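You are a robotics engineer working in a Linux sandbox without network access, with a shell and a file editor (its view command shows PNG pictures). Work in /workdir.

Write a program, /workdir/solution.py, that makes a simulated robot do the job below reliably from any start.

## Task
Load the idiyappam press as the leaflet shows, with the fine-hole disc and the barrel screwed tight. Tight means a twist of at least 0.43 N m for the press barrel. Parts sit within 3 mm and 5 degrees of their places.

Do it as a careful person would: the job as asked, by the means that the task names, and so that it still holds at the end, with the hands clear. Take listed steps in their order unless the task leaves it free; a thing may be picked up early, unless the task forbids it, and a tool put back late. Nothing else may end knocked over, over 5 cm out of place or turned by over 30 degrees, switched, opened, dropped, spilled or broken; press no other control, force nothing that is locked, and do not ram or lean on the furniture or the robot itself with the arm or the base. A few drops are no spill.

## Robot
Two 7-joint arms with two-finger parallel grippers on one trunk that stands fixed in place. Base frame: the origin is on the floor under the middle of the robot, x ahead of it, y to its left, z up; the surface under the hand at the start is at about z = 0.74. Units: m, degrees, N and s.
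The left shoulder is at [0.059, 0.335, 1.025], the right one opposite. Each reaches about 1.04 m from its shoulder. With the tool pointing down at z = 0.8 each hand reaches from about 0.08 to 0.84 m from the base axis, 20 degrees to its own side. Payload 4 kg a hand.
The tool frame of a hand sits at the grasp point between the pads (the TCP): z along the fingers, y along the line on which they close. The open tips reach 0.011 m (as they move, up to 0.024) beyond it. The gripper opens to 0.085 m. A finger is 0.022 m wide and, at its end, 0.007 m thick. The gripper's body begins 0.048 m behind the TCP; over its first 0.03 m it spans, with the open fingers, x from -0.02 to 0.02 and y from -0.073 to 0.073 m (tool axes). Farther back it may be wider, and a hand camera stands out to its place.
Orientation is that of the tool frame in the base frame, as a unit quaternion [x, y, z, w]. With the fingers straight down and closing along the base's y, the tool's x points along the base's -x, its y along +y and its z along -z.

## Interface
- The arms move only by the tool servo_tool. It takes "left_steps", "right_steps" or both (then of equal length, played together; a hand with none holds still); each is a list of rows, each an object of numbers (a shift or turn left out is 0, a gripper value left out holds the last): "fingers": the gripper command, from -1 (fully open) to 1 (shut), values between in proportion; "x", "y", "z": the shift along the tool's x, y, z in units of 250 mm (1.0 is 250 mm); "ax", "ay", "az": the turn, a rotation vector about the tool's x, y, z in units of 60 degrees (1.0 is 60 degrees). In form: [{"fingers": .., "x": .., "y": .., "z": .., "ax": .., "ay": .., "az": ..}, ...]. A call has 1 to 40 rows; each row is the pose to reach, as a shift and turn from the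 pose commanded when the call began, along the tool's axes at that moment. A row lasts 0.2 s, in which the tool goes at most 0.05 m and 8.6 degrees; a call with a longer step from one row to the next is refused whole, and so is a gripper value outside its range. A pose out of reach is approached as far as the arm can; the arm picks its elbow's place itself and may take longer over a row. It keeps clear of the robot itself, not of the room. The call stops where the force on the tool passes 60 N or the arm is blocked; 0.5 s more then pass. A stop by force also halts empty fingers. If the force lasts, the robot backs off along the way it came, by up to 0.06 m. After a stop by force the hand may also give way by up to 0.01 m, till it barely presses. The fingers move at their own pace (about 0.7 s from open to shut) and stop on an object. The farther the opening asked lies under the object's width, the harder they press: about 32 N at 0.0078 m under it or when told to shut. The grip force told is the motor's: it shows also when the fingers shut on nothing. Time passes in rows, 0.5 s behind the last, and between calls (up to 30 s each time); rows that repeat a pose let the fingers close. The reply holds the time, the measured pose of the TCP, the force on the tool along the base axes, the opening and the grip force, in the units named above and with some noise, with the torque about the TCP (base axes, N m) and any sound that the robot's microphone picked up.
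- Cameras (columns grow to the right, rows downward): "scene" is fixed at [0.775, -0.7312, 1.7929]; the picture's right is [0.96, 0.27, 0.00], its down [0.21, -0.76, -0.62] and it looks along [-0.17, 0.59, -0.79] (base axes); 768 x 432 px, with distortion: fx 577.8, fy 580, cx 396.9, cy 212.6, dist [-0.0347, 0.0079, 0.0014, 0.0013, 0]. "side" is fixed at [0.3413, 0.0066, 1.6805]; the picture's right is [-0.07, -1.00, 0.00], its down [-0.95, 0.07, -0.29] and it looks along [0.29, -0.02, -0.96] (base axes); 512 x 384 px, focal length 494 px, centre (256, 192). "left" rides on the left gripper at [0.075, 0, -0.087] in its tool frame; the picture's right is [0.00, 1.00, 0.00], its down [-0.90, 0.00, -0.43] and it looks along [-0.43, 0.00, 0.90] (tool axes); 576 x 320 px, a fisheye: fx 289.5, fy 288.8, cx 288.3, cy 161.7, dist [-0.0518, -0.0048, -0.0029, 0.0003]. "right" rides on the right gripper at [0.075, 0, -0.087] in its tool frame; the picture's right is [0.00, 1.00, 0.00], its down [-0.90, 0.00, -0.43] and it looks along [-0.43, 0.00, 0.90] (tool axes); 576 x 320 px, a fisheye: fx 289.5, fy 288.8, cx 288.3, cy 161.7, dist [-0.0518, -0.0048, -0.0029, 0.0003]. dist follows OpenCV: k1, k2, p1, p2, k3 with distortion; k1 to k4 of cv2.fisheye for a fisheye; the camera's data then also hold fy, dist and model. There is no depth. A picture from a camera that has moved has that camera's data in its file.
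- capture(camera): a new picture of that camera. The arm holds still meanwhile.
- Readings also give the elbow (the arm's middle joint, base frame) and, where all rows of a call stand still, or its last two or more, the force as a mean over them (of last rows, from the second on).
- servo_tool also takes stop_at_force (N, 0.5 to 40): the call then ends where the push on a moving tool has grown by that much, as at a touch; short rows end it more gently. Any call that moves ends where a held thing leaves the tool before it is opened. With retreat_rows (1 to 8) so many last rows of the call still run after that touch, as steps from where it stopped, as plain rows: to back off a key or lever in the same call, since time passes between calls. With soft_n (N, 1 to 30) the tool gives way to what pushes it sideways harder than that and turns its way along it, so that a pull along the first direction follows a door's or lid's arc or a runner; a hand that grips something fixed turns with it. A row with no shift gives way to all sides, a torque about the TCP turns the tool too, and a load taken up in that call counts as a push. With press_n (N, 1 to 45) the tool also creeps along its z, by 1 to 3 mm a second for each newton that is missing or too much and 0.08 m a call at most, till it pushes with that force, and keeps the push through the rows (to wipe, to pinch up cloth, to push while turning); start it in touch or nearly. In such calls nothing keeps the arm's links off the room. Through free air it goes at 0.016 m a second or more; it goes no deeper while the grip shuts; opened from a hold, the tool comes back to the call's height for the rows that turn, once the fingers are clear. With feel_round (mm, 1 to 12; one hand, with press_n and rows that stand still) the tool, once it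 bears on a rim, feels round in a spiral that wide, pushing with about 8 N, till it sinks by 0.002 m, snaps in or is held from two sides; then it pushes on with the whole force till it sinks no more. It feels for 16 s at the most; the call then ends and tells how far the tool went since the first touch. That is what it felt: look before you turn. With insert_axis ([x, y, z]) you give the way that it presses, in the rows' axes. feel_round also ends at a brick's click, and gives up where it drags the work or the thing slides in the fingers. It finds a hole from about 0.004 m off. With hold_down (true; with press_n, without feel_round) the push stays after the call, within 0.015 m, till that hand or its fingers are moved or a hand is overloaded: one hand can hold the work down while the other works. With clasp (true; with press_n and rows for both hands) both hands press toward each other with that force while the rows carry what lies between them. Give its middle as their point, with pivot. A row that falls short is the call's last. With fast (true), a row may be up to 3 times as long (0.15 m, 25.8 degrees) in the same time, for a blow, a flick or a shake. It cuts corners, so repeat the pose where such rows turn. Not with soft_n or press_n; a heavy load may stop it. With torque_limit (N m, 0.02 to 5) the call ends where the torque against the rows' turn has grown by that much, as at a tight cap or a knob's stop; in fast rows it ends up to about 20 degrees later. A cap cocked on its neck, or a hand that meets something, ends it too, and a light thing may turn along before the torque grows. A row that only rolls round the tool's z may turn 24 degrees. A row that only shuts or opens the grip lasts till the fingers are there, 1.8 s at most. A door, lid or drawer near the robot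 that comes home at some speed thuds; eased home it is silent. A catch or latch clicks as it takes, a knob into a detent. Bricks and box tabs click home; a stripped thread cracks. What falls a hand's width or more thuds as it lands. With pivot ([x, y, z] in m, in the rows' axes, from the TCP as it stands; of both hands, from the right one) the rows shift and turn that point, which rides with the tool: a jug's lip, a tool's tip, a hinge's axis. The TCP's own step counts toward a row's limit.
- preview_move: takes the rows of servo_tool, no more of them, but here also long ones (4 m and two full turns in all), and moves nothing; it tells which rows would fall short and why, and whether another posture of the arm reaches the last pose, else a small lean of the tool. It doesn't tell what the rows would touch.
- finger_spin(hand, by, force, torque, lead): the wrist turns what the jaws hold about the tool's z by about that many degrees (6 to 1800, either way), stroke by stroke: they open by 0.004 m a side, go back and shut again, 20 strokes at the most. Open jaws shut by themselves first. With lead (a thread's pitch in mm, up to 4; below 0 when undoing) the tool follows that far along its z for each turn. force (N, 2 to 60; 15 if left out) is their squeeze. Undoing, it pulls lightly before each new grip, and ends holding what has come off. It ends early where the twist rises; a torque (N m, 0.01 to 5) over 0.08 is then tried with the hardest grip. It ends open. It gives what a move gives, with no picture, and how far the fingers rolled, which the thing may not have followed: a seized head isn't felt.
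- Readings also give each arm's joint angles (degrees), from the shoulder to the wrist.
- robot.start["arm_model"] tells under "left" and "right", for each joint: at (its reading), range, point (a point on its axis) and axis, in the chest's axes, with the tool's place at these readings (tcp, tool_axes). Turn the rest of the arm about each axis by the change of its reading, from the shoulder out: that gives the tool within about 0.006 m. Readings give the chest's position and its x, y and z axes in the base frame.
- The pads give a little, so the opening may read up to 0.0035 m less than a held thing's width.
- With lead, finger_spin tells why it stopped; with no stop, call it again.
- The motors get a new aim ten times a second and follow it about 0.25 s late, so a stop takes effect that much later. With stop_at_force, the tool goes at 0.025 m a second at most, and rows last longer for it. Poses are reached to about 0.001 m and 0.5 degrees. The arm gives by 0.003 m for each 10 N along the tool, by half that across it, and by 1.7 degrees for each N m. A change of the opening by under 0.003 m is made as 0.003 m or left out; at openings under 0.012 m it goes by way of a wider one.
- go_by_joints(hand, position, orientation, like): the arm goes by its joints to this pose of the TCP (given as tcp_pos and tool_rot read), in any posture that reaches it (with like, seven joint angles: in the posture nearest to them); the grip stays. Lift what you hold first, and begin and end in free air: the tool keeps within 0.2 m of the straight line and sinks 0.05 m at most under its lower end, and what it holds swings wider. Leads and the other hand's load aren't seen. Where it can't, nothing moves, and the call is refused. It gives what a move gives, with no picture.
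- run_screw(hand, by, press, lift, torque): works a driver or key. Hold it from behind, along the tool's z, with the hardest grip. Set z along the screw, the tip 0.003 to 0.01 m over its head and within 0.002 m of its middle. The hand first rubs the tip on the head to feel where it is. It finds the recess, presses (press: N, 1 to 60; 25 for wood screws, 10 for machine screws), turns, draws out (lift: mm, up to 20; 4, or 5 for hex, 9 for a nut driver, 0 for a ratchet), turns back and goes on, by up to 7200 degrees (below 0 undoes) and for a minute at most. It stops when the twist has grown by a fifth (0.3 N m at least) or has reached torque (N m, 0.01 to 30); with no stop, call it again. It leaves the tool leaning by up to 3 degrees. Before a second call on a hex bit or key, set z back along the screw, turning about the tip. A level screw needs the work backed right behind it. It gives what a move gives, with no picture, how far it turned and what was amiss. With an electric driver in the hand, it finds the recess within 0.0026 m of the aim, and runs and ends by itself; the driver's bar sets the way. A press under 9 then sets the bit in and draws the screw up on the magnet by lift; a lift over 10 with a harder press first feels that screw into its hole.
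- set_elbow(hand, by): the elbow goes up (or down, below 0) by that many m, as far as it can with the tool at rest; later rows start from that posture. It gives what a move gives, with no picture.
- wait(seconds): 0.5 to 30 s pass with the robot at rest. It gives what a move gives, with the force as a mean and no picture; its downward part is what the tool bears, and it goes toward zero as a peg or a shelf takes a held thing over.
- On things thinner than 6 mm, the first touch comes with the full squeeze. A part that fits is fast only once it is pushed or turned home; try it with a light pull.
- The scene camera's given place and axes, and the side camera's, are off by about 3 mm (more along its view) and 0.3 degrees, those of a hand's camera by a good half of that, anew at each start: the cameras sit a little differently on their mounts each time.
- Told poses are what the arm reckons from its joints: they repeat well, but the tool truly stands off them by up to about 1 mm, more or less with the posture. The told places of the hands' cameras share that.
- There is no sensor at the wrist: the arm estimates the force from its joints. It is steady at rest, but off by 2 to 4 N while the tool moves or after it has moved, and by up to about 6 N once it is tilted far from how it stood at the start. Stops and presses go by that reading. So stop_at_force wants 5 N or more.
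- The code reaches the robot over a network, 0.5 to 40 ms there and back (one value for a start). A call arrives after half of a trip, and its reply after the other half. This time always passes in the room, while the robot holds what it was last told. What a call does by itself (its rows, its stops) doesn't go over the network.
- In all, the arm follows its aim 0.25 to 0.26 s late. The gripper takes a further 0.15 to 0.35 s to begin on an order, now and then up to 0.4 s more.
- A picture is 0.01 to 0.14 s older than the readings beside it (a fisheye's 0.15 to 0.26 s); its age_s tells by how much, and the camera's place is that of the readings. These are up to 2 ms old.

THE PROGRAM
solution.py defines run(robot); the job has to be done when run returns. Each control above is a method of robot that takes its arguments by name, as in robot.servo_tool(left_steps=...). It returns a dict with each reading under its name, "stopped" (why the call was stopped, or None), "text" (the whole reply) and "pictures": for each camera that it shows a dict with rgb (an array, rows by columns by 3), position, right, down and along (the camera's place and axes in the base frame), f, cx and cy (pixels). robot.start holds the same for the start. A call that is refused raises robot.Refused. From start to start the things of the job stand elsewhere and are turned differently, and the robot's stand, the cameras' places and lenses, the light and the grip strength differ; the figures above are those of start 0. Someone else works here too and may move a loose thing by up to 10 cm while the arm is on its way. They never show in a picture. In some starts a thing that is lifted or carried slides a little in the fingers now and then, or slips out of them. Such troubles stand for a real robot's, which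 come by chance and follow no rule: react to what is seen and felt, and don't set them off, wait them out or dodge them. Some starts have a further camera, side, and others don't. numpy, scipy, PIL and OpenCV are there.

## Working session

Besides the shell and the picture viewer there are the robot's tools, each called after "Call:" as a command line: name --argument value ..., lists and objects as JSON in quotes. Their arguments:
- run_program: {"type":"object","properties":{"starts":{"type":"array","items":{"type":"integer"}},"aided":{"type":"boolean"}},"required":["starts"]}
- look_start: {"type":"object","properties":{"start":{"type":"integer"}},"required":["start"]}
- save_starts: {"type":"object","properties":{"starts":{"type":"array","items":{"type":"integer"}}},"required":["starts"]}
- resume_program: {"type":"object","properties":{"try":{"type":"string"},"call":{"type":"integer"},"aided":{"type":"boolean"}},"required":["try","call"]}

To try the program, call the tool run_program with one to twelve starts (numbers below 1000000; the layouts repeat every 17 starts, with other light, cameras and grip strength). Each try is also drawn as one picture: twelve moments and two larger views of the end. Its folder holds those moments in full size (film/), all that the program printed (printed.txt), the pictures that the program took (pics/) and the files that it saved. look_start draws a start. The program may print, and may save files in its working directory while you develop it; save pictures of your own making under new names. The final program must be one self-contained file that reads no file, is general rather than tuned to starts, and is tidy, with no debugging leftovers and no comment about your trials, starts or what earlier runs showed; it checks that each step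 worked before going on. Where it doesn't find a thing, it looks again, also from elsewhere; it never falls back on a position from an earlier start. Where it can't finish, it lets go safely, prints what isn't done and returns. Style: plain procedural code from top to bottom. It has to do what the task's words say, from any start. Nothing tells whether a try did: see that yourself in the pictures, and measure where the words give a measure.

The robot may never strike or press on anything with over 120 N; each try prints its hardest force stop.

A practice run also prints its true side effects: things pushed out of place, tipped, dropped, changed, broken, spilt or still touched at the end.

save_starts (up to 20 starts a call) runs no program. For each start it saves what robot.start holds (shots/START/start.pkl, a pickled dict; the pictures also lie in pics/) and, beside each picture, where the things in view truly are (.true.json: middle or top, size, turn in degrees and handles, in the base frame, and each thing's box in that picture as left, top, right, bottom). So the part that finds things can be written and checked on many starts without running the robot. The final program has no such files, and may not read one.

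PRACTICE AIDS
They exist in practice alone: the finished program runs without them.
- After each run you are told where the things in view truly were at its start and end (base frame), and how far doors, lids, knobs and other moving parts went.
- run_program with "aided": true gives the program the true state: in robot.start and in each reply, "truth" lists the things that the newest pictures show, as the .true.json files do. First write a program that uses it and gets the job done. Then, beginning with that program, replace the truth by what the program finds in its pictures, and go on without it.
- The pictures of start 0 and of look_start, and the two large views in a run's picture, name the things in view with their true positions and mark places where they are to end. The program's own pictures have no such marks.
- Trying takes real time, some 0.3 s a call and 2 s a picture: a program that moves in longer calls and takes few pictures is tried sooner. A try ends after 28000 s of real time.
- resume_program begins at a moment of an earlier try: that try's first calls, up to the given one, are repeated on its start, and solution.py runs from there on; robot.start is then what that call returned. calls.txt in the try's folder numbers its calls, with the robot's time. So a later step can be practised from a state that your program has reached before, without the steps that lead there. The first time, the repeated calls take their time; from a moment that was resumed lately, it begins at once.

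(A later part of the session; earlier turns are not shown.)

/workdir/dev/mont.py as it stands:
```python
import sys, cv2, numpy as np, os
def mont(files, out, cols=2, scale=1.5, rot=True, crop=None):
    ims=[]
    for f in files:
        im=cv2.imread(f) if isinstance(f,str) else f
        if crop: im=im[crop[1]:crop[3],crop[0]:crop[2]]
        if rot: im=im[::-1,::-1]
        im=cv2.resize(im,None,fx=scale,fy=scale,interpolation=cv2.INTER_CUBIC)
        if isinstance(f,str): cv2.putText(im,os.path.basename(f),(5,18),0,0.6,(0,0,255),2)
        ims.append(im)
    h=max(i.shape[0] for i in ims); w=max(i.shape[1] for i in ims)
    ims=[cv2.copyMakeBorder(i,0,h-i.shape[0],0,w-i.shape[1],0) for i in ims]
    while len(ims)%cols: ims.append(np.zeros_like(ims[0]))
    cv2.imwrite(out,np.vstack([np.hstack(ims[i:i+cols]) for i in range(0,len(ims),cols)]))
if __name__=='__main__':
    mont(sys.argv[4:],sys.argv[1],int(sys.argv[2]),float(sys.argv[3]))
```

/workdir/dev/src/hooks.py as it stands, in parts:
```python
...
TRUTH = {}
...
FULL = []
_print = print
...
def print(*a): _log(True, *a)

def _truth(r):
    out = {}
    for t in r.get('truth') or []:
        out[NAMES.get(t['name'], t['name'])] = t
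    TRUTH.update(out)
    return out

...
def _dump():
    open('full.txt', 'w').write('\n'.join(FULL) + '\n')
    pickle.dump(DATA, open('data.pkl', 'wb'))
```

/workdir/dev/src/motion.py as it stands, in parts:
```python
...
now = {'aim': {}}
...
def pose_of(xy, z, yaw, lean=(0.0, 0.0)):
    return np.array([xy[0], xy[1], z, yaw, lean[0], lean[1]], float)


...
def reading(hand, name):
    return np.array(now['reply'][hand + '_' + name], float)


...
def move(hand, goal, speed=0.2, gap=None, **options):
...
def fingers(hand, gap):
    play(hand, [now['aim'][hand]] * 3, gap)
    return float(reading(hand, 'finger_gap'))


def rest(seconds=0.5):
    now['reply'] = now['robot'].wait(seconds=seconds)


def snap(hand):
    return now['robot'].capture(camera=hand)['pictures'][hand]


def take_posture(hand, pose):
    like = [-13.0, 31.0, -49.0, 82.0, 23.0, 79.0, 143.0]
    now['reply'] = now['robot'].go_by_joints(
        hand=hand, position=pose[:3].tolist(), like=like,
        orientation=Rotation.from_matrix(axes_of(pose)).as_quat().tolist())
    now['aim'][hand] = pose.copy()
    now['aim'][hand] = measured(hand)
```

View /workdir/start0/pics/000_side.png

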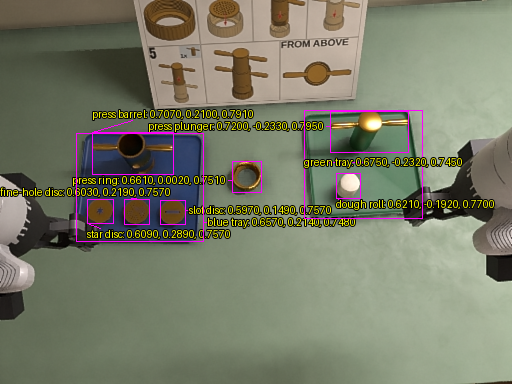

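```bash
cd /workdir; cat > dev/data.py <<'EOF'
import pickle, cv2, numpy as np, glob
def load(run):
    D = pickle.load(open('/workdir/runs/%s/data.pkl' % run, 'rb'))
    for d in D:
        d['rgb'] = cv2.imdecode(d['png'], 1)[:, :, ::-1].copy()
        for k in ('position', 'right', 'down', 'along'): d[k] = np.array(d[k], float)
        d['run'] = run
    return D
def runs(*pats):
    out = []
    for p in pats: out += sorted(f.split('/')[-2] for f in glob.glob('/workdir/runs/%s/data.pkl' % p))
    return out
EOF
cd dev; python3 -c "
from data import *
from mont import mont
for r in runs('*'):
    D=pickle.load(open('/workdir/runs/%s/data.pkl' % r, 'rb')); print(r,len(D))
D=load('016_start0')
print([ (i,d['tag']) for i,d in enumerate(D)])
print(D[2]['all_truth'])
print({k:v for k,v in D[2].items() if k not in ('png','rgb','truth','all_truth')})
"; cat src/exp.py | head -60
```

```text
013_start0 51
014_start0 58
015_start0 7
016_start0 24
017_start1 52
017_start10 65
017_start14 53
017_start2 54
017_start3 53
017_start4 56
018_start10 52
018_start11 52
018_start12 52
018_start13 63
018_start15 52
018_start16 53
018_start21 64
018_start5 69
018_start6 53
018_start7 52
018_start8 52
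018_start9 73
[(0, 'shut dough'), (1, 'shut dough'), (2, 'shut dough'), (3, 'held dough'), (4, 'held dough'), (5, 'held dough'), (6, 'held dough'), (7, 'held dough'), (8, 'down dough'), (9, 'placed dough'), (10, 'placed dough'), (11, 'inside'), (12, 'high plunger'), (13, 'hover plunger'), (14, 'grasp plunger'), (15, 'shut plunger'), (16, 'held plunger'), (17, 'held plunger'), (18, 'held plunger'), (19, 'held plunger'), (20, 'held plunger'), (21, 'held plunger'), (22, 'down plunger'), (23, 'placed plunger')]
{'ring': {'name': 'press ring', 'centre': [0.454, -0.004, 0.751], 'size': [0.059, 0.059, 0.022], 'yaw': 137.0, 'tilt': 0, 'foot_top_z': [0.74, 0.762]}, 'disc': {'name': 'fine-hole disc', 'centre': [0.454, -0.004, 0.745], 'size': [0.049, 0.049, 0.002], 'yaw': 124.0, 'tilt': 0, 'foot_top_z': [0.744, 0.746]}, 'dough': {'name': 'dough roll', 'centre': [0.621, -0.192, 0.77], 'size': [0.038, 0.038, 0.052], 'yaw': -91.0, 'tilt': 0, 'foot_top_z': [0.744, 0.796]}, 'plunger': {'name': 'press plunger', 'centre': [0.72, -0.233, 0.795], 'size': [0.145, 0.042, 0.102], 'yaw': -91.0, 'tilt': 0, 'foot_top_z': [0.744, 0.846]}, 'barrel': {'name': 'press barrel', 'centre': [0.454, -0.004, 0.794], 'size': [0.149, 0.05, 0.095], 'yaw': -67.0, 'tilt': 0, 'foot_top_z': [0.746, 0.841]}, 'green tray': {'name': 'green tray', 'centre': [0.675, -0.232, 0.745], 'size': [0.22, 0.22, 0.011], 'yaw': -91.0, 'tilt': 0, 'foot_top_z': [0.74, 0.751]}, 'star disc': {'name': 'star disc', 'centre': [0.609, 0.289, 0.757], 'size': [0.049, 0.049, 0.002], 'yaw': -95.0, 'tilt': 0, 'foot_top_z': [0.756, 0.758]}, 'slot disc': {'name': 'slot disc', 'centre': [0.597, 0.149, 0.757], 'size': [0.049, 0.049, 0.002], 'yaw': -95.0, 'tilt': 0, 'foot_top_z': [0.756, 0.758]}, 'leaflet': {'name': 'leaflet', 'centre': [0.918, -0.028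, 0.873], 'size': [0.42, 0.193, 0.265], 'yaw': -91.0, 'tilt': 0, 'foot_top_z': [0.74, 1.005]}, 'blue tray': {'name': 'blue tray', 'centre': [0.657, 0.214, 0.748], 'size': [0.24, 0.22, 0.016], 'yaw': -95.0, 'tilt': 0, 'foot_top_z': [0.74, 0.756]}}
{'position': array([ 0.5566, -0.1543,  0.89  ]), 'right': array([5.025e-01, 8.646e-01, 7.000e-04]), 'down': array([ 0.7797, -0.4535,  0.4317]), 'along': array([ 0.3736, -0.2163, -0.902 ]), 'f': 289.5, 'cx': 288.3, 'cy': 161.7, 'fy': 288.8, 'dist': array([-0.0518, -0.0048, -0.0029,  0.0003]), 'model': 'fisheye', 'age_s': 0.214, 'hand': 'right', 'tag': 'shut dough', 'where': 'look/run', 'pose': array([  0.6211    ,  -0.1926    ,   0.8011    , -30.15826795,
         0.08088203,  -0.1405397 ]), 'gap': 0.0308, 'clock': 270.7, 'run': '016_start0'}

def run(robot):
    now['robot'] = robot; now['reply'] = robot.start; _truth(robot.start)
    hand = 'right'
    def c(g): return 1 - 2 * g / 0.085
    sign = 1
    for mode in ('one', 'quick', 'moving', 'three'):
        out = []
        for rep in range(8):
            for g in (0.044, 0.0405, 0.037, 0.0335):
                t0 = now['reply']['clock']
                rows = [{'fingers': c(g)}] * (3 if mode == 'three' else 1)
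                if mode == 'moving': sign = -sign; rows = [{'fingers': c(g), 'z': sign * 0.008}]
                r = robot.servo_tool(right_steps=rows); now['reply'] = r
                s = '%.1f/%+.1f' % (r['clock'] - t0, 1000 * (r['right_finger_gap'] - g))
                if r['right_grip_force'] > 0.5: s += 'f%.0f' % r['right_grip_force']
                if mode != 'quick':
                    rest(0.5); d = 1000 * (reading(hand, 'finger_gap') - g)
                    if abs(d) > 0.8: s += '>%+.1f' % d
                    rest(0.5); d = 1000 * (reading(hand, 'finger_gap') - g)
                    if abs(d) > 0.8: s += '>>%+.1f' % d
                out.append(s)
            out.append('|')
        _print(mode, ' '.join(out))
```

```bash
cd /workdir/runs; for s in 019_start21 019_start4 019_start13; do echo == $s; ls $s; cat $s/printed.txt | cut -c1-900 | head -30; done; cat 019_start21/calls.txt | head -40
```

```text
== 019_start21
calls.txt
film
film.png
pics
printed.txt
solution.py
strength 33.7 34.0[32.8:3.4 34.3:2.6 33.2:3.0 33.2:3.4] 33.5[33.2:0.1]
== 019_start4
calls.txt
film
film.png
pics
printed.txt
solution.py
strength 31.9 34.0[32.8:3.4 32.8:3.2 35.6:5.7 33.6:2.0] 33.5[32.4:3.0 33.6:0.1 33.6:0.1 33.6:0.0] 33.0[32.8:1.2 33.2:1.2 33.6:1.2 33.6:0.2] 32.5[32.8:1.3 33.2:0.8 32.4:0.6]
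== 019_start13
calls.txt
film
film.png
pics
printed.txt
solution.py
strength 19.6 34.0[33.9:2.5 35.1:2.1 33.9:1.6 33.9:1.4] 33.5[29.3:12.5 33.5:2.0 33.9:1.5 33.5:1.1] 33.0[33.5:1.9 28.9:12.1 33.5:1.8 33.1:1.5] 32.5[32.8:1.1 32.4:1.5 32.4:2.1 32.8:1.7] 32.0[32.0:13.7 32.0:2.1 41.7:0.0 32.4:1.7] 31.5[32.0:2.4 32.4:1.6 32.0:0.9 31.6:2.0] 31.0[31.2:0.1]
1 1.7 s go_by_joints
2 4.0 s servo_tool
3 6.3 s servo_tool
4 6.3 s capture
5 8.1 s servo_tool
6 9.0 s servo_tool
7 9.9 s servo_tool
8 11.6 s servo_tool
9 12.8 s servo_tool
10 14.1 s servo_tool
11 15.0 s servo_tool
12 16.1 s servo_tool
13 17.3 s servo_tool
14 18.7 s servo_tool
15 19.6 s servo_tool
16 20.8 s servo_tool
17 21.9 s servo_tool
18 23.0 s servo_tool
19 24.2 s servo_tool
20 25.2 s servo_tool
21 26.1 s servo_tool
22 27.3 s servo_tool
23 29.0 s servo_tool
```

```bash
cd /workdir/runs; grep -h DOUGH 018_*/printed.txt; grep -h "GRIP" 018_*/full.txt | awk '{print $2,$3,$4}' | sort | awk '{a[$1]=a[$1]" "$2"/"$3} END{for(k in a) print k,a[k]}'
```

```text
DOUGH [(0.0411, 0.1), (0.0384, 0.1), (0.0357, 1.1), (0.0315, 3.6)]
DOUGH [(0.042, 0.0), (0.0387, 0.0), (0.0367, 0.0), (0.0325, 1.6)]
DOUGH [(0.042, 0.0), (0.0388, 0.1), (0.0355, 1.2), (0.0329, 2.3)]
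DOUGH [(0.0421, 0.0), (0.0386, 0.1), (0.0351, 0.1), (0.0324, 2.7)]
DOUGH [(0.041, 0.0), (0.0384, 0.0), (0.0357, 1.1), (0.0331, 2.0)]
DOUGH [(0.0413, 0.0), (0.0384, 0.1), (0.0355, 0.8), (0.0323, 2.4)]
DOUGH [(0.0411, 0.1), (0.0384, 0.0), (0.0355, 0.7), (0.0328, 0.0)]
DOUGH [(0.0417, 0.0), (0.0384, 0.0), (0.0355, 0.0), (0.0328, 0.5)]
DOUGH [(0.0417, 0.0), (0.0384, 0.1), (0.0355, 0.0), (0.0328, 0.4)]
DOUGH [(0.0412, 0.0), (0.0384, 0.2), (0.0357, 0.8), (0.0324, 2.6)]
DOUGH [(0.0416, 0.1), (0.0389, 0.1), (0.0361, 0.7), (0.032, 2.5)]
DOUGH [(0.0413, 0.1), (0.0383, 0.1), (0.0356, 0.4), (0.0323, 2.9)]
DOUGH [(0.042, 0.1), (0.038, 0.1), (0.0355, 0.8), (0.0319, 3.4)]
DOUGH [(0.0413, 0.1), (0.0385, 0.6), (0.0355, 0.9), (0.0325, 2.2)]
DOUGH [(0.0412, 0.0), (0.038, 0.1), (0.0357, 0.8), (0.0328, 2.4)]
barrel  0.0495/23.4 0.0495/23.8 0.0495/24.1 0.0495/32.4 0.0495/38.5 0.0495/39.1 0.0495/43.0 0.0496/20.6 0.0496/26.5 0.0496/31.8 0.0496/34.5 0.0496/41.1 0.0497/35.4 0.0498/33.4
dough  0.0315/3.6 0.0319/3.4 0.032/2.5 0.0323/2.4 0.0323/2.9 0.0324/2.6 0.0324/2.7 0.0325/1.6 0.0325/2.2 0.0328/0.0 0.0328/0.4 0.0328/0.5 0.0328/2.4 0.0329/2.3 0.0331/2.0
ring  0.0579/41.9 0.058/34.3 0.0583/26.8 0.0584/34.4 0.0584/40.1 0.0585/24.1 0.0585/38.6 0.0585/41.2 0.0587/20.8 0.0587/31.3 0.0587/32.3 0.0589/27.3 0.0589/33.6 0.0589/34.4
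plunger  0.0419/34.8 0.0419/39.0 0.042/20.2 0.042/26.9 0.042/30.9 0.042/32.4 0.042/38.4 0.042/41.1 0.042/42.0 0.0421/23.9 0.0421/33.9 0.0422/33.6
disc  0.0486/12.7 0.0486/13.8 0.0487/10.3 0.0487/10.4 0.0487/10.8 0.0488/10.2 0.0488/11.8 0.0488/12.5 0.0488/15.0 0.0488/15.5 0.0488/17.4 0.0488/17.5 0.0488/19.9 0.0488/8.7 0.0489/20.8
```

```bash
cd /workdir/runs; sed -n '/^def run/,$p' 019_start21/solution.py; for s in 019_start0 019_start10 019_start6; do cat $s/printed.txt; done; grep -n -A22 "grasp dough" 018_start21/full.txt | cut -c1-210 | head -90
```

```text
def run(robot):
    now['robot'] = robot; now['reply'] = robot.start
    _truth(robot.start)
    try:
        job()
    except Exception as e:
        import traceback; print('FAILED', traceback.format_exc()[-600:])
    _dump()

def run(robot):
    now['robot'] = robot; now['reply'] = robot.start; _truth(robot.start)
    hand = 'right'
    take_posture('right', pose_of((0.55, -0.17), 1.0, 0)); now['aim']['left'] = pose_of((0, 0), 0, 0)
    fingers(hand, 0); strength = float(reading(hand, 'grip_force')); fingers(hand, 0.07)
    snap(hand)
    for k in range(2):
        move(hand, pose_of(T('dough'), 0.835, -30))
    move(hand, pose_of(T('dough'), 0.795, -30))
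    fingers(hand, 0.044)
    out = []
    done = False
    for g in np.arange(0.0340, 0.0295, -0.0005):
        res = []
        for rep in range(4):
            play(hand, [now['aim'][hand]], g + 0.0065)
            play(hand, [now['aim'][hand]], g + 0.0031)
            play(hand, [now['aim'][hand]], g)
            gap, f = float(reading(hand, 'finger_gap')), float(reading(hand, 'grip_force'))
            res.append('%.1f:%.1f' % (gap * 1000, f))
            if gap < 0.0335 and f < 0.7: done = True; break
        out.append('%.1f[%s]' % (g * 1000, ' '.join(res)))
        if done: break
    _print('strength', strength, ' '.join(out))
strength 25.8 34.0[34.0:2.2 34.0:2.4 34.0:2.4 34.0:2.5] 33.5[34.0:2.2 34.0:2.1 34.0:2.5 34.0:2.8] 33.0[33.2:2.8 33.2:2.7 33.2:3.1 33.6:2.3] 32.5[32.8:3.1 32.8:2.9 33.2:2.6 37.6:1.9] 32.0[32.8:1.6 32.4:2.1 32.4:2.4 32.4:2.1] 31.5[31.6:2.7 31.6:3.3 32.0:3.2 32.0:2.6] 31.0[31.2:3.7 31.6:3.0 31.6:2.5 26.8:15.0] 30.5[30.4:0.7 30.8:1.1 28.4:4.4 26.0:14.4] 30.0[30.8:0.7 24.8:11.9 30.8:1.9 30.0:0.6]
strength 35.1 34.0[33.9:1.6 33.6:2.4 33.6:2.6 33.9:1.8] 33.5[32.7:2.2 32.7:2.3 32.4:2.7 33.3:2.5] 33.0[33.3:0.0]
strength 30.8 34.0[33.7:1.4 34.3:1.8 34.0:1.7 33.7:2.7] 33.5[33.7:2.6 33.3:3.0 33.7:2.4 33.7:2.4] 33.0[32.3:2.6 32.7:2.8 32.3:2.4 32.3:2.5] 32.5[32.3:2.6 32.3:3.0 32.3:2.9 32.3:2.5] 32.0[32.7:3.2 32.3:3.1 32.3:3.0 32.3:3.2] 31.5[31.7:3.6 32.0:3.9 32.0:3.0 32.3:3.6] 31.0[31.7:3.7 31.7:1.6 30.7:1.5 30.7:1.9] 30.5[30.4:2.5 30.4:2.6 30.4:2.2 30.4:2.9] 30.0[30.4:2.1 30.4:2.8 30.4:2.7 30.4:2.6] 29.5[30.4:2.3 29.7:2.5 29.0:2.2 29.0:2.9]
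80:LOOK 31 grasp dough dough [ 0.603 -0.19   0.77 ] yaw -88.0 tilt 0 tool [-0.4 -0.5 30.8]
81-    87.0 R aim [ 0.603 -0.19   0.801] [-30.   0.   0.] err [-0.2  0.7 -0.2] [ 0.1  0.2 -0.1] gap 0.0411 0.1 F [0.8, 1.0, 2.4] Mz 0.07 j7 113.7   
82-    88.1 R aim [ 0.603 -0.19   0.801] [-30.   0.   0.] err [-0.2  0.7 -0.2] [ 0.1  0.2 -0.1] gap 0.0384 0.0 F [0.8, 0.9, 2.4] Mz 0.06 j7 113.7   
83-    89.2 R aim [ 0.603 -0.19   0.801] [-30.   0.   0.] err [-0.2  0.7 -0.1] [ 0.1  0.2 -0.1] gap 0.0355 0.7 F [0.8, 1.0, 2.6] Mz 0.04 j7 113.7   
84-    90.9 R aim [ 0.603 -0.19   0.801] [-30.   0.   0.] err [-0.1  0.8 -0.6] [ 0.1  0.3 -0.1] gap 0.0328 0.0 F [0.7, 0.9, 2.6] Mz 0.02 j7 113.7  STOP stopped in row 3 (right hand): the held thing left the too
85-DOUGH [(0.0411, 0.1), (0.0384, 0.0), (0.0355, 0.7), (0.0328, 0.0)]
86-LOOK 32 shut dough dough [ 0.603 -0.189  0.77 ] yaw -88.0 tilt 0 tool [ 0.2  0.2 30.4]
87-GRIP dough 0.0328 0.0 lean [ 0.3322 -0.0887]
88-    91.8 R aim [ 0.6029 -0.1892  0.82  ] [-29.9   0.    0. ] err [ 0.4 -0.4  0.2] [ 0.  -0.2  0.1] gap 0.0328 0.2 F [-0.5, 0.0, 0.3] Mz -0.05 j7 114.8   
89-LOOK 33 held dough dough [ 0.603 -0.189  0.77 ] yaw -88.0 tilt 0 tool [ 0.4  0.4 50.2]
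90-!!! SLID dough [ 0.2  0.2 19.8] tilt 0 gap 0.0328 0.2 t 91.8
91-    93.8 R aim [ 0.54 -0.09  0.82] [-29.9   0.    0. ] err [-0.3 -0.8  0. ] [ 0.  -0.2  0.1] gap 0.0328 0.0 F [-0.8, 1.2, 1.9] Mz -0.02 j7 101.8   
92-LOOK 34 held dough dough [ 0.603 -0.189  0.77 ] yaw -88.0 tilt 0 tool [-104.   -53.5   49.7]
93-!!! SLID dough [-104.4  -53.9   -0.5] tilt 0 gap 0.0328 0.0 t 93.8
94-LOOK 35 lost dough dough [ 0.603 -0.189  0.77 ] yaw -88.0 tilt 0 tool [-103.9  -53.5   49.6]
95-!!! LOST dough {'name': 'dough roll', 'centre': [0.603, -0.189, 0.77], 'size': [0.038, 0.038, 0.052], 'yaw': -88.0, 'tilt': 0, 'foot_top_z': [0.744, 0.796]} at hand [  0.5398  -0.0909   0.8199 -29.9071  -0.2
96-    98.1 R aim [ 0.54 -0.09  0.82] [-29.9   0.    0. ] err [-0.3 -0.7 -0.2] [ 0.  -0.2  0.1] gap 0.0707 0.1 F [-0.4, 1.2, 1.8] Mz 0.0 j7 101.8   
97-    99.4 R aim [ 0.54 -0.09  0.9 ] [-29.9   0.    0. ] err [-0.3  0.  -0.1] [ 0.  -0.2  0.1] gap 0.0707 0.1 F [-0.3, 1.8, 1.2] Mz 0.07 j7 104.7   
98-LOOK 36 after loss dough [ 0.603 -0.189  0.77 ] yaw -88.0 tilt 0 tool [-104.7  -54.1  129.6]
99-   100.8 R aim [ 0.603 -0.189  0.89 ] [-30.   0.   0.] err [-0.2 -0.3 -0.2] [ 0.1 -0.3  0.2] gap 0.0707 0.1 F [0.0, 1.4, 0.9] Mz -0.02 j7 117.2   
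100-LOOK 37 high dough dough [ 0.603 -0.189  0.77 ] yaw -88.0 tilt 0 tool [ -0.8   0.3 119.8]
101-   101.9 R aim [ 0.603 -0.189  0.831] [-30.   0.   0.] err [ 0.2  0.  -0.8] [ 0.1 -0.3  0.1] gap 0.0707 0.1 F [1.3, 0.8, 2.4] Mz -0.12 j7 115.3   
102-LOOK 38 hover dough dough [ 0.603 -0.189  0.77 ] yaw -88.0 tilt 0 tool [-0.2 -0.  60.2]
--
104:LOOK 39 grasp dough dough [ 0.603 -0.189  0.77 ] yaw -88.0 tilt 0 tool [-0.7  0.6 30.6]
105-   105.5 R aim [ 0.603 -0.189  0.801] [-30.   0.   0.] err [-0.7 -0.3 -0.3] [ 0.1 -0.3  0.2] gap 0.0417 0.0 F [-1.5, 1.5, 0.9] Mz -0.02 j7 114.3   
106-   106.6 R aim [ 0.603 -0.189  0.801] [-30.   0.   0.] err [-0.7 -0.3 -0.3] [ 0.1 -0.3  0.2] gap 0.0384 0.0 F [-1.4, 1.5, 0.9] Mz -0.04 j7 114.3   
107-   107.7 R aim [ 0.603 -0.189  0.801] [-30.   0.   0.] err [-0.7 -0.3 -0.3] [ 0.1 -0.3  0.2] gap 0.0355 0.0 F [-1.4, 1.5, 0.9] Mz -0.04 j7 114.3   
108-   108.8 R aim [ 0.603 -0.189  0.801] [-30.   0.   0.] err [-0.6 -0.2 -0.2] [ 0.1 -0.2  0.1] gap 0.0328 0.5 F [-1.3, 1.8, 0.8] Mz -0.04 j7 114.3   
109-DOUGH [(0.0417, 0.0), (0.0384, 0.0), (0.0355, 0.0), (0.0328, 0.5)]
110-LOOK 40 shut dough dough [ 0.603 -0.189  0.77 ] yaw -88.0 tilt 0 tool [-0.5  0.5 30.8]
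111-GRIP dough 0.0328 0.5 lean [-0.2215  0.0591]
112-   109.8 R aim [ 0.603 -0.189  0.82 ] [-30.   0.   0.] err [ 0.2  0.1 -0.2] [ 0.1 -0.2  0.1] gap 0.0325 0.0 F [-1.8, 0.7, 1.2] Mz -0.11 j7 114.9   
113-LOOK 41 held dough dough [ 0.603 -0.19   0.77 ] yaw -88.0 tilt 0 tool [-0.6 -1.  49.8]
114-!!! SLID dough [-0.  -1.5 19. ] tilt 0 gap 0.0325 0.0 t 109.8
115-   111.7 R aim [ 0.54 -0.09  0.82] [-30.   0.   0.] err [-0.8 -0.1 -0.1] [ 0.1 -0.2  0.1] gap 0.0325 0.0 F [0.6, 0.4, 2.5] Mz 0.05 j7 101.9   
116-LOOK 42 held dough dough [ 0.603 -0.19   0.77 ] yaw -88.0 tilt 0 tool [-105.3  -54.7   49.5]
117-!!! SLID dough [-104.7  -53.7   -0.2] tilt 0 gap 0.0325 0.0 t 111.7
118-LOOK 43 lost dough dough [ 0.603 -0.19   0.77 ] yaw -88.0 tilt 0 tool [-105.2  -54.7   49.4]
119-!!! LOST dough {'name': 'dough roll', 'centre': [0.603, -0.19, 0.77], 'size': [0.038, 0.038, 0.052], 'yaw': -88.0, 'tilt': 0, 'foot_top_z': [0.744, 0.796]} at hand [  0.5394  -0.0902   0.8199 -29.9071  -0.3
120-   116.0 R aim [ 0.54 -0.09  0.82] [-30.   0.   0.] err [-0.6 -0.2 -0.1] [ 0.1 -0.3  0.1] gap 0.0704 0.0 F [0.5, 0.4, 2.4] Mz 0.05 j7 101.9   
121-   117.3 R aim [ 0.54 -0.09  0.9 ] [-30.   0.   0.] err [-0.1 -0.3  0.4] [ 0.1 -0.3  0.2] gap 0.0704 0.2 F [1.1, 0.9, 1.3] Mz 0.06 j7 104.9   
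122-LOOK 44 after loss dough [ 0.603 -0.19   0.77 ] yaw -88.0 tilt 0 tool [-105.2  -55.   129.7]
123-   118.8 R aim [ 0.603 -0.19   0.89 ] [-30.   0.   0.] err [-0.2 -0.3 -0.3] [-0.  -0.2  0.2] gap 0.0704 0.1 F [0.1, 0.3, 2.1] Mz -0.02 j7 117.2   
124-LOOK 45 high dough dough [ 0.603 -0.19   0.77 ] yaw -88.0 tilt 0 tool [ -0.5   0.3 119.7]
125-   120.0 R aim [ 0.603 -0.19   0.831] [-30.   0.   0.] err [-0.6  0.4 -0.6] [-0.  -0.2  0.1] gap 0.0704 0.0 F [0.5, 1.7, 1.5] Mz -0.11 j7 115.2   
126-LOOK 46 hover dough dough [ 0.603 -0.19   0.77 ] yaw -88.0 tilt 0 tool [-1.   0.  60.4]
--
128:LOOK 47 grasp dough dough [ 0.603 -0.19   0.77 ] yaw -88.0 tilt 0 tool [-0.6 -0.2 31. ]
129-   123.7 R aim [ 0.603 -0.19   0.801] [-30.   0.   0.] err [-0.4  0.4  0. ] [ 0.1 -0.1 -0.1] gap 0.0417 0.0 F [-0.2, 1.5, 2.3] Mz 0.04 j7 114.3   
130-   124.8 R aim [ 0.603 -0.19   0.801] [-30.   0.   0.] err [-0.4  0.4  0. ] [ 0.1 -0.1 -0.1] gap 0.0384 0.1 F [-0.1, 1.5, 2.2] Mz 0.04 j7 114.3   
131-   125.9 R aim [ 0.603 -0.19   0.801] [-30.   0.   0.] err [-0.4  0.4  0. ] [ 0.1 -0.1 -0.1] gap 0.0355 0.0 F [-0.2, 1.6, 2.2] Mz 0.03 j7 114.3   
132-   127.0 R aim [ 0.603 -0.19   0.801] [-30.   0.   0.] err [-0.4  0.4  0. ] [ 0.1 -0.1 -0.1] gap 0.0328 0.4 F [-0.3, 1.6, 2.3] Mz 0.06 j7 114.3   
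133-DOUGH [(0.0417, 0.0), (0.0384, 0.1), (0.0355, 0.0), (0.0328, 0.4)]
134-LOOK 48 shut dough dough [ 0.603 -0.19   0.77 ] yaw -88.0 tilt 0 tool [-0.6 -0.1 31. ]
135-GRIP dough 0.0328 0.4 lean [-0.1403 -0.0812]
136-   128.0 R aim [ 0.603 -0.19   0.82 ] [-30.   0.   0.] err [-0.5 -0.9 -0.1] [-0.  -0.1  0. ] gap 0.0325 0.1 F [1.0, 3.0, 2.0] Mz -0.03 j7 114.9   
137-LOOK 49 held dough dough [ 0.603 -0.19   0.77 ] yaw -89.0 tilt 0 tool [-0.1  1.1 49.9]
138-!!! SLID dough [ 0.5  1.1 18.9] tilt 0 gap 0.0325 0.1 t 128.0
139-   129.9 R aim [ 0.54 -0.09  0.82] [-30.   0.   0.] err [-0.2  0.1 -0.4] [ 0.1 -0.1 -0.1] gap 0.0325 0.1 F [0.0, 2.2, 1.6] Mz 0.0 j7 101.8   
140-LOOK 50 held dough dough [ 0.603 -0.19   0.77 ] yaw -89.0 tilt 0 tool [-104.8  -55.1   49.6]
141-!!! SLID dough [-104.7  -56.2   -0.3] tilt 0 gap 0.0325 0.1 t 129.9
142-LOOK 51 lost dough dough [ 0.603 -0.19   0.77 ] yaw -89.0 tilt 0 tool [-104.9  -55.2   49.5]
143-!!! LOST dough {'name': 'dough roll', 'centre': [0.603, -0.19, 0.77], 'size': [0.038, 0.038, 0.052], 'yaw': -89.0, 'tilt': 0, 'foot_top_z': [0.744, 0.796]} at hand [  0.5398  -0.0899   0.8198 -29.9071  -0.2
144-   134.3 R aim [ 0.54 -0.09  0.82] [-30.   0.   0.] err [-0.3  0.2 -0.2] [ 0.1 -0.2  0.1] gap 0.0704 0.0 F [0.0, 2.3, 1.7] Mz -0.01 j7 101.8   
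145-   135.6 R aim [ 0.54 -0.09  0.9 ] [-30.   0.   0.] err [-0.2  0.1  0.4] [ 0.1 -0.2  0.1] gap 0.0704 0.0 F [-0.6, 1.8, 0.4] Mz -0.01 j7 104.8   
146-LOOK 52 after loss dough [ 0.603 -0.19   0.77 ] yaw -89.0 tilt 0 tool [-105.2  -55.1  130.1]
147-   137.9 R aim [ 0.704 -0.226  0.906] [-88.   0.   0.] err [ 0.2 -0.2 -0.8] [-0.1 -0.4 -0.1] gap 0.0757 0.0 F [-0.3, 1.0, 2.5] Mz -0.09 j7 75.8   
148-LOOK 53 high plunger plunger [ 0.704 -0.226  0.795] yaw -88.0 tilt 0 tool [  0.3   0.6 110.2]
149-   138.9 R aim [ 0.704 -0.226  0.881] [-88.   0.   0.] err [-0.5  0.1  0.1] [ 0.1 -0.3 -0. ] gap 0.0757 0.0 F [0.0, 1.2, 0.7] Mz -0.03 j7 75.3   
150-LOOK 54 hover plunger plunger [ 0.704 -0.226  0.795] yaw -88.0 tilt 0 tool [-0.1  1.  86.1]
```

```bash
cd /workdir; cat > dev/src/exp.py <<'EOF'

def T(part): return np.array(TRUTH[part]['centre'])
def run(robot):
    now['robot'] = robot; now['reply'] = robot.start; _truth(robot.start)
    hand = 'right'
    take_posture('right', pose_of((0.55, -0.17), 1.0, 0)); now['aim']['left'] = pose_of((0, 0), 0, 0)
    fingers(hand, 0); strength = float(reading(hand, 'grip_force')); fingers(hand, 0.07)
    snap(hand)
    for k in range(3):
        move(hand, pose_of(T('dough'), 0.835, -30))
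    move(hand, pose_of(T('dough'), 0.797, -30))
    def c(g): return 1 - 2 * g / 0.085
    variant = int(abs(T('dough')[1]) * 1000 + strength * 10) % 3
    wide = 0.042 if variant < 2 else 0.060
    fingers(hand, wide)
    out = []; sign = 1
    def rd(): return '%.1f:%.1f' % (reading(hand, 'finger_gap') * 1000, reading(hand, 'grip_force'))
    bad = 0
    for rep in range(45):
        t0 = now['reply']['clock']
        rows = [{'fingers': c(0.032)}]
        if variant == 1: sign = -sign; rows[0]['z'] = sign * 0.004
        now['reply'] = robot.servo_tool(right_steps=rows)
        s = '%.1f/%s' % (now['reply']['clock'] - t0, rd())
        rest(0.5); s += '>' + rd()
        f = reading(hand, 'grip_force')
        out.append(s)
        if f < 1.0: bad += 1
        if bad > 1: break
        now['reply'] = robot.servo_tool(right_steps=[{'fingers': c(wide)}])
        if abs(reading(hand, 'finger_gap') - wide) > 0.001: out.append('(open %s)' % rd()); rest(0.5)
    FULL.append('variant %d strength %.0f ' % (variant, strength) + ' '.join(out))
    _print('variant', variant, 'strength', strength, 'cycles', rep)
    _dump()
EOF
cat dev/src/motion.py dev/src/hooks.py dev/src/exp.py > solution.py
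```

```text
(no output)
```

Call:
run_program --starts '[0,4,6,10,21,13,2]' --aided true

```text
start 0: the program ran to its end; ended at 38 s after 32 calls; force stops 0; side effects: press dough broken; press dough is still touched; picture: runs/021_start0/film.png
truly, at the start (base frame, m): press ring middle [0.661, 0.002, 0.751], turned -84.0 degrees; fine-hole disc middle [0.603, 0.219, 0.757], turned -95.0 degrees; dough roll middle [0.621, -0.192, 0.77], turned -91.0 degrees; press plunger middle [0.72, -0.233, 0.795], turned -91.0 degrees; press barrel middle [0.707, 0.21, 0.791], turned -95.0 degrees; star disc middle [0.609, 0.289, 0.757], turned -95.0 degrees; slot disc middle [0.597, 0.149, 0.757], turned -95.0 degrees; blue tray middle [0.657, 0.214, 0.748], turned -95.0 degrees; green tray middle [0.675, -0.232, 0.745], turned -91.0 degrees
truly, at the end (base frame, m): press ring middle [0.661, 0.002, 0.751], turned -84.0 degrees; fine-hole disc middle [0.603, 0.219, 0.757], turned -95.0 degrees; dough roll middle [0.621, -0.192, 0.77], turned -93.0 degrees; press plunger middle [0.72, -0.233, 0.795], turned -91.0 degrees; press barrel middle [0.707, 0.21, 0.791], turned -95.0 degrees; green tray middle [0.675, -0.232, 0.745], turned -91.0 degrees; leaflet middle [0.918, -0.028, 0.873], turned -91.0 degrees; star disc middle [0.609, 0.289, 0.757], turned -95.0 degrees; slot disc middle [0.597, 0.149, 0.757], turned -95.0 degrees; blue tray middle [0.657, 0.214, 0.748], turned -95.0 degrees
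variant 1 strength 23.8 cycles 7

start 4: the program ran to its end; ended at 41 s after 35 calls; force stops 0; side effects: press dough broken; press dough is still touched; picture: runs/021_start4/film.png
truly, at the start (base frame, m): press ring middle [0.645, 0.004, 0.751], turned -89.0 degrees; fine-hole disc middle [0.602, 0.178, 0.757], turned -80.0 degrees; dough roll middle [0.603, -0.19, 0.77], turned -88.0 degrees; press plunger middle [0.704, -0.226, 0.795], turned -88.0 degrees; press barrel middle [0.705, 0.196, 0.791], turned -80.0 degrees; star disc middle [0.59, 0.247, 0.757], turned -80.0 degrees; slot disc middle [0.614, 0.109, 0.757], turned -80.0 degrees; blue tray middle [0.656, 0.187, 0.748], turned -80.0 degrees; green tray middle [0.659, -0.228, 0.745], turned -88.0 degrees
truly, at the end (base frame, m): press ring middle [0.645, 0.004, 0.751], turned -89.0 degrees; fine-hole disc middle [0.602, 0.178, 0.757], turned -80.0 degrees; dough roll middle [0.606, -0.256, 0.77], turned -80.0 degrees; press plunger middle [0.704, -0.226, 0.795], turned -88.0 degrees; press barrel middle [0.705, 0.196, 0.791], turned -80.0 degrees; green tray middle [0.659, -0.228, 0.745], turned -88.0 degrees; star disc middle [0.59, 0.247, 0.757], turned -80.0 degrees; slot disc middle [0.614, 0.109, 0.757], turned -80.0 degrees; blue tray middle [0.656, 0.187, 0.748], turned -80.0 degrees; leaflet middle [0.904, -0.029, 0.873], turned -88.0 degrees
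variant 1 strength 34.8 cycles 8

start 6: the program ran to its end; ended at 47 s after 41 calls; force stops 0; side effects: press dough broken; press dough is still touched; picture: runs/021_start6/film.png
truly, at the start (base frame, m): press ring middle [0.711, -0.038, 0.751], turned -109.0 degrees; fine-hole disc middle [0.65, 0.216, 0.757], turned -105.0 degrees; dough roll middle [0.667, -0.18, 0.77], turned -93.0 degrees; press plunger middle [0.765, -0.226, 0.795], turned -93.0 degrees; press barrel middle [0.751, 0.189, 0.791], turned -105.0 degrees; slot disc middle [0.631, 0.148, 0.757], turned -105.0 degrees; star disc middle [0.668, 0.284, 0.757], turned -105.0 degrees; blue tray middle [0.703, 0.202, 0.748], turned -105.0 degrees; green tray middle [0.72, -0.224, 0.745], turned -93.0 degrees
truly, at the end (base frame, m): press ring middle [0.711, -0.038, 0.751], turned -109.0 degrees; fine-hole disc middle [0.65, 0.216, 0.757], turned -105.0 degrees; dough roll middle [0.668, -0.182, 0.77], turned -93.0 degrees; press plunger middle [0.765, -0.226, 0.795], turned -93.0 degrees; press barrel middle [0.751, 0.189, 0.791], turned -105.0 degrees; green tray middle [0.72, -0.224, 0.745], turned -93.0 degrees; slot disc middle [0.631, 0.148, 0.757], turned -105.0 degrees; star disc middle [0.668, 0.284, 0.757], turned -105.0 degrees; blue tray middle [0.703, 0.202, 0.748], turned -105.0 degrees; leaflet middle [0.981, 0.002, 0.873], turned -89.0 degrees
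variant 0 strength 32.4 cycles 10

start 10: the program ran to its end; ended at 25 s after 20 calls; force stops 0; side effects: press dough broken; press dough is still touched; picture: runs/021_start10/film.png
truly, at the start (base frame, m): press ring middle [0.696, -0.036, 0.751], turned -84.0 degrees; fine-hole disc middle [0.658, 0.185, 0.757], turned -83.0 degrees; dough roll middle [0.668, -0.196, 0.77], turned -91.0 degrees; press plunger middle [0.767, -0.237, 0.795], turned -91.0 degrees; press barrel middle [0.762, 0.198, 0.791], turned -83.0 degrees; star disc middle [0.649, 0.254, 0.757], turned -83.0 degrees; slot disc middle [0.666, 0.115, 0.757], turned -83.0 degrees; blue tray middle [0.712, 0.192, 0.748], turned -83.0 degrees; green tray middle [0.722, -0.236, 0.745], turned -91.0 degrees
truly, at the end (base frame, m): press ring middle [0.696, -0.036, 0.751], turned -84.0 degrees; fine-hole disc middle [0.658, 0.185, 0.757], turned -83.0 degrees; dough roll middle [0.668, -0.195, 0.77], turned -93.0 degrees; press plunger middle [0.767, -0.237, 0.795], turned -91.0 degrees; press barrel middle [0.762, 0.198, 0.791], turned -83.0 degrees; green tray middle [0.722, -0.236, 0.745], turned -91.0 degrees; star disc middle [0.649, 0.254, 0.757], turned -83.0 degrees; slot disc middle [0.666, 0.115, 0.757], turned -83.0 degrees; blue tray middle [0.712, 0.192, 0.748], turned -83.0 degrees; leaflet middle [0.976, 0.002, 0.873], turned -92.0 degrees
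variant 1 strength 25.8 cycles 3

start 21: the program ran to its end; ended at 27 s after 21 calls; force stops 0; side effects: press dough broken; press dough is still touched; picture: runs/021_start21/film.png
truly, at the start (base frame, m): press ring middle [0.645, 0.004, 0.751], turned -89.0 degrees; fine-hole disc middle [0.602, 0.178, 0.757], turned -80.0 degrees; dough roll middle [0.603, -0.19, 0.77], turned -88.0 degrees; press plunger middle [0.704, -0.226, 0.795], turned -88.0 degrees; press barrel middle [0.705, 0.195, 0.791], turned -80.0 degrees; slot disc middle [0.614, 0.109, 0.757], turned -80.0 degrees; star disc middle [0.59, 0.247, 0.757], turned -80.0 degrees; blue tray middle [0.656, 0.187, 0.748], turned -80.0 degrees; green tray middle [0.659, -0.228, 0.745], turned -88.0 degrees
truly, at the end (base frame, m): press ring middle [0.645, 0.004, 0.751], turned -89.0 degrees; fine-hole disc middle [0.602, 0.178, 0.757], turned -80.0 degrees; dough roll middle [0.603, -0.19, 0.77], turned -89.0 degrees; press plunger middle [0.704, -0.226, 0.795], turned -88.0 degrees; press barrel middle [0.705, 0.195, 0.791], turned -80.0 degrees; green tray middle [0.659, -0.228, 0.745], turned -88.0 degrees; slot disc middle [0.614, 0.109, 0.757], turned -80.0 degrees; star disc middle [0.59, 0.247, 0.757], turned -80.0 degrees; blue tray middle [0.656, 0.187, 0.748], turned -80.0 degrees; leaflet middle [0.904, -0.029, 0.873], turned -88.0 degrees
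variant 2 strength 33.7 cycles 3

start 13: the program ran to its end; ended at 69 s after 62 calls; force stops 0; side effects: press dough broken; press dough is still touched; picture: runs/021_start13/film.png
truly, at the start (base frame, m): press ring middle [0.633, -0.03, 0.751], turned -75.0 degrees; fine-hole disc middle [0.604, 0.21, 0.757], turned -94.0 degrees; dough roll middle [0.607, -0.187, 0.77], turned -99.0 degrees; press plunger middle [0.699, -0.242, 0.795], turned -99.0 degrees; press barrel middle [0.709, 0.202, 0.791], turned -94.0 degrees; green tray middle [0.655, -0.235, 0.745], turned -99.0 degrees; star disc middle [0.61, 0.28, 0.757], turned -94.0 degrees; slot disc middle [0.599, 0.14, 0.757], turned -94.0 degrees; blue tray middle [0.659, 0.206, 0.748], turned -94.0 degrees
truly, at the end (base frame, m): press ring middle [0.633, -0.03, 0.751], turned -75.0 degrees; fine-hole disc middle [0.604, 0.21, 0.757], turned -94.0 degrees; dough roll middle [0.607, -0.188, 0.77], turned -97.0 degrees; press plunger middle [0.699, -0.242, 0.795], turned -99.0 degrees; press barrel middle [0.709, 0.202, 0.791], turned -94.0 degrees; green tray middle [0.655, -0.235, 0.745], turned -99.0 degrees; star disc middle [0.61, 0.28, 0.757], turned -94.0 degrees; slot disc middle [0.599, 0.14, 0.757], turned -94.0 degrees; leaflet middle [0.904, -0.008, 0.873], turned -92.0 degrees; blue tray middle [0.659, 0.206, 0.748], turned -94.0 degrees
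variant 0 strength 19.7 cycles 17

start 2: the program ran to its end; ended at 66 s after 57 calls; force stops 0; side effects: press dough broken; press dough is still touched; picture: runs/021_start2/film.png
truly, at the start (base frame, m): press ring middle [0.597, 0.052, 0.751], turned -105.0 degrees; fine-hole disc middle [0.566, 0.242, 0.757], turned -91.0 degrees; dough roll middle [0.559, -0.142, 0.77], turned -92.0 degrees; press plunger middle [0.657, -0.186, 0.795], turned -92.0 degrees; press barrel middle [0.671, 0.24, 0.791], turned -91.0 degrees; star disc middle [0.567, 0.312, 0.757], turned -91.0 degrees; blue tray middle [0.621, 0.241, 0.748], turned -91.0 degrees; slot disc middle [0.564, 0.172, 0.757], turned -91.0 degrees; green tray middle [0.612, -0.184, 0.745], turned -92.0 degrees
truly, at the end (base frame, m): press ring middle [0.597, 0.052, 0.751], turned -105.0 degrees; fine-hole disc middle [0.566, 0.242, 0.757], turned -91.0 degrees; dough roll middle [0.592, -0.223, 0.77], turned -95.0 degrees; press plunger middle [0.657, -0.186, 0.795], turned -92.0 degrees; press barrel middle [0.671, 0.24, 0.791], turned -91.0 degrees; green tray middle [0.612, -0.184, 0.745], turned -92.0 degrees; star disc middle [0.567, 0.312, 0.757], turned -91.0 degrees; blue tray middle [0.621, 0.241, 0.748], turned -91.0 degrees; slot disc middle [0.564, 0.172, 0.757], turned -91.0 degrees; leaflet middle [0.866, 0.045, 0.873], turned -94.0 degrees
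variant 0 strength 26.0 cycles 15
```

```bash
cd /workdir/runs; for s in 021_*; do echo $s; tail -1 $s/full.txt; done
```

```text
021_start0
variant 1 strength 24 1.2/33.2:3.0>33.2:2.5 1.2/32.8:2.9>32.8:2.2 1.2/32.8:2.9>32.8:2.6 1.2/32.8:3.1>32.8:2.7 1.2/32.4:2.3>32.4:2.6 1.2/33.2:2.5>32.8:1.7 1.2/27.2:14.2>32.0:0.2 1.3/32.4:1.1>32.4:0.9
021_start10
variant 1 strength 26 1.3/27.6:19.7>32.1:0.3 1.2/32.4:0.7>32.4:1.4 1.3/32.4:0.5>32.4:1.0 1.2/32.7:0.7>32.7:0.6
021_start13
variant 0 strength 20 1.2/32.8:4.6>42.1:0.1 1.3/32.4:1.8>32.4:1.7 1.1/32.8:1.9>32.8:1.4 1.2/32.8:2.5>32.8:1.5 0.9/32.4:3.2>32.0:2.2 1.1/32.8:1.8>32.8:1.1 1.2/32.8:2.4>32.4:2.0 1.1/32.4:3.4>33.9:4.9 1.1/32.4:1.9>32.4:1.3 1.2/32.4:1.8>32.0:1.3 1.1/32.8:2.1>32.8:1.4 1.1/32.4:1.3>32.4:1.3 1.1/32.4:7.3>33.1:2.1 1.1/32.0:5.3>32.4:1.7 1.3/32.4:2.2>32.0:1.4 1.4/32.8:1.6>32.8:1.4 1.3/32.4:0.9>32.0:1.6 0.9/32.8:1.9>32.8:0.7
021_start2
variant 0 strength 26 1.8/31.2:5.0>33.1:2.7 1.1/32.9:2.3>33.1:2.5 0.9/32.9:2.9>32.9:2.4 1.1/32.9:3.4>32.9:2.6 1.1/32.9:3.0>32.9:3.1 1.1/32.9:3.0>32.9:2.9 1.3/31.6:6.8>33.1:3.1 1.2/32.9:2.9>32.9:2.7 0.9/32.9:4.0>32.9:2.9 1.1/32.9:3.6>32.9:3.1 1.1/32.9:3.3>32.9:3.5 1.3/32.9:3.5>32.9:3.3 1.1/32.9:3.3>32.9:3.0 1.1/32.9:3.0>32.9:2.4 1.1/31.9:9.5>32.4:0.9 1.8/33.1:0.1>32.9:0.7
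021_start21
variant 2 strength 34 1.3/32.5:2.6>32.8:3.0 2.1/31.6:0.0>32.0:1.2 1.1/32.0:0.9>32.0:0.6 1.1/32.5:0.7>32.5:0.4
021_start4
variant 1 strength 35 1.2/32.4:2.7>32.8:3.2 1.2/30.8:5.2>31.2:5.2 1.2/32.4:2.7>32.8:3.2 1.2/31.2:5.0>31.2:5.0 1.2/32.8:2.9>32.8:2.6 1.2/30.8:5.2>31.2:5.2 1.2/32.4:2.5>32.8:3.0 1.2/26.8:16.5>32.4:0.1 1.2/32.4:0.7>32.4:0.4
021_start6
variant 0 strength 32 1.1/32.3:2.5>32.7:2.6 1.1/32.0:4.0>32.0:3.3 1.2/32.3:2.4>32.7:2.6 1.4/32.0:3.0>32.3:3.1 1.1/32.7:2.3>32.7:2.8 1.1/32.3:3.2>32.3:2.4 1.3/32.3:3.0>32.3:2.7 1.3/32.7:2.1>32.7:2.3 1.2/32.3:2.4>32.3:3.0 1.3/29.7:27.3>32.7:0.6 1.1/32.0:0.7>32.0:0.3
```

```bash
cd /workdir; cat > dev/src/exp.py <<'EOF'
import time
def T(part): return np.array(TRUTH[part]['centre'])
def run(robot):
    now['robot'] = robot; now['reply'] = robot.start; _truth(robot.start)
    hand = 'right'
    take_posture('right', pose_of((0.55, -0.17), 1.0, 0)); now['aim']['left'] = pose_of((0, 0), 0, 0)
    r = robot.preview_move(right_steps=[{'z': 0.01}])
    _print(list(r.keys()), r['text'][:300])
    r = robot.capture(camera='right'); _print(list(r.keys()), r['text'][:300])
    def c(g): return 1 - 2 * g / 0.085
    r = robot.servo_tool(right_steps=[{'fingers': c(0.04)}]); _print(r['text'])
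    for kw in (dict(), dict(fast=True), dict(stop_at_force=10), dict(soft_n=10)):
        out = []
        for g in (0.05, 0.04, 0.05, 0.04):
            t0 = r['clock']
            r = robot.servo_tool(right_steps=[{'fingers': c(g), 'z': 0.02 if g > 0.045 else -0.02}], **kw)
            out.append('%.1f/%.1f' % (r['clock'] - t0, 1000 * r['right_finger_gap']))
        _print(kw, out)
    out = []
    for g in (0.041, 0.042, 0.043, 0.044, 0.045, 0.046, 0.047, 0.048, 0.046, 0.044, 0.042, 0.040, 0.0395, 0.039, 0.0385, 0.038, 0.0375, 0.037, 0.0365, 0.036):
        t0 = r['clock']
        r = robot.servo_tool(right_steps=[{'fingers': c(g)}])
        out.append('%.1f:%.1f/%.1f' % (g * 1000, r['clock'] - t0, 1000 * r['right_finger_gap']))
    _print(out)
EOF
cat dev/src/motion.py dev/src/hooks.py dev/src/exp.py > solution.py
```

```text
(no output)
```

Call:
run_program --starts '[0]' --aided true

```text
start 0: the program ran to its end; ended at 41 s after 40 calls; force stops 0; side effects: none; picture: runs/022_start0/film.png
truly, at the start (base frame, m): press ring middle [0.661, 0.002, 0.751], turned -84.0 degrees; fine-hole disc middle [0.603, 0.219, 0.757], turned -95.0 degrees; dough roll middle [0.621, -0.192, 0.77], turned -91.0 degrees; press plunger middle [0.72, -0.233, 0.795], turned -91.0 degrees; press barrel middle [0.707, 0.21, 0.791], turned -95.0 degrees; star disc middle [0.609, 0.289, 0.757], turned -95.0 degrees; slot disc middle [0.597, 0.149, 0.757], turned -95.0 degrees; blue tray middle [0.657, 0.214, 0.748], turned -95.0 degrees; green tray middle [0.675, -0.232, 0.745], turned -91.0 degrees
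truly, at the end (base frame, m): press ring middle [0.661, 0.002, 0.751], turned -84.0 degrees; fine-hole disc middle [0.603, 0.219, 0.757], turned -95.0 degrees; dough roll middle [0.621, -0.192, 0.77], turned -91.0 degrees; press plunger middle [0.72, -0.233, 0.795], turned -91.0 degrees; press barrel middle [0.707, 0.21, 0.791], turned -95.0 degrees; green tray middle [0.675, -0.232, 0.745], turned -91.0 degrees; star disc middle [0.609, 0.289, 0.757], turned -95.0 degrees; slot disc middle [0.597, 0.149, 0.757], turned -95.0 degrees; blue tray middle [0.657, 0.214, 0.748], turned -95.0 degrees; leaflet middle [0.918, -0.028, 0.873], turned -91.0 degrees
['stopped', 'text', 'every row is in reach', 'truth', 'pictures'] every row is in reach
['stopped', 'text', 'taken', 'truth', 'pictures'] taken
clock: 3.3
left_tcp_pos: [0.4793, 0.2561, 1.0686]
left_tool_rot: [-0.001, 1.0, 0.0, 0.0]
left_contact_force: [0.7, 0.0, 0.5]
left_mean force: [0.67, 0.02, 0.46]
left_moment: [-0.01, 0.1, -0.02]
left_finger_gap: 0.0852
left_grip_force: 0.1
left_joint angles: [-11.4, 18.5, -29.9, 82.6, 9.2, 81.2, 161.3]
left_elbow: [0.1869, 0.3621, 1.425]
right_tcp_pos: [0.5501, -0.1702, 0.9997]
right_tool_rot: [0.0, 1.0, 0.0, -0.001]
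right_contact_force: [0.2, 1.7, 0.9]
right_mean force: [0.25, 1.71, 0.92]
right_moment: [-0.43, -0.02, 0.0]
right_finger_gap: 0.0404
right_grip_force: 0.1
right_joint angles: [-6.6, 37.6, -46.4, 73.2, 26.6, 80.0, 141.9]
right_elbow: [0.31, -0.367, 1.3612]
right joints allow a turn about the tool's z of: [360.0, -50.0]
chest position: [0.0002, 0.0001, 1.0248]
chest axes: [[1.0, 0.0, 0.0], [0.0, 1.0, 0.0], [0.0, 0.0, 1.0]]
{} ['1.2/50.4', '1.3/40.4', '1.2/50.4', '1.2/40.4']
{'fast': True} ['1.3/50.4', '1.2/40.4', '1.2/50.4', '1.3/40.4']
{'stop_at_force': 10} ['1.2/50.4', '1.2/40.4', '1.2/50.4', '1.3/40.4']
{'soft_n': 10} ['1.2/50.4', '1.2/40.4', '1.3/50.4', '1.2/40.4']
['41.0:0.7/40.4', '42.0:1.3/43.2', '43.0:0.7/43.2', '44.0:0.7/43.2', '45.0:1.2/46.4', '46.0:0.8/46.4', '47.0:0.7/46.4', '48.0:1.3/49.2', '46.0:1.2/46.4', '44.0:1.2/43.2', '42.0:0.7/43.2', '40.0:1.3/40.4', '39.5:0.7/40.4', '39.0:0.7/40.4', '38.5:0.8/40.4', '38.0:1.2/37.2', '37.5:0.7/37.2', '37.0:0.8/37.2', '36.5:0.7/37.2', '36.0:0.7/37.2']
```

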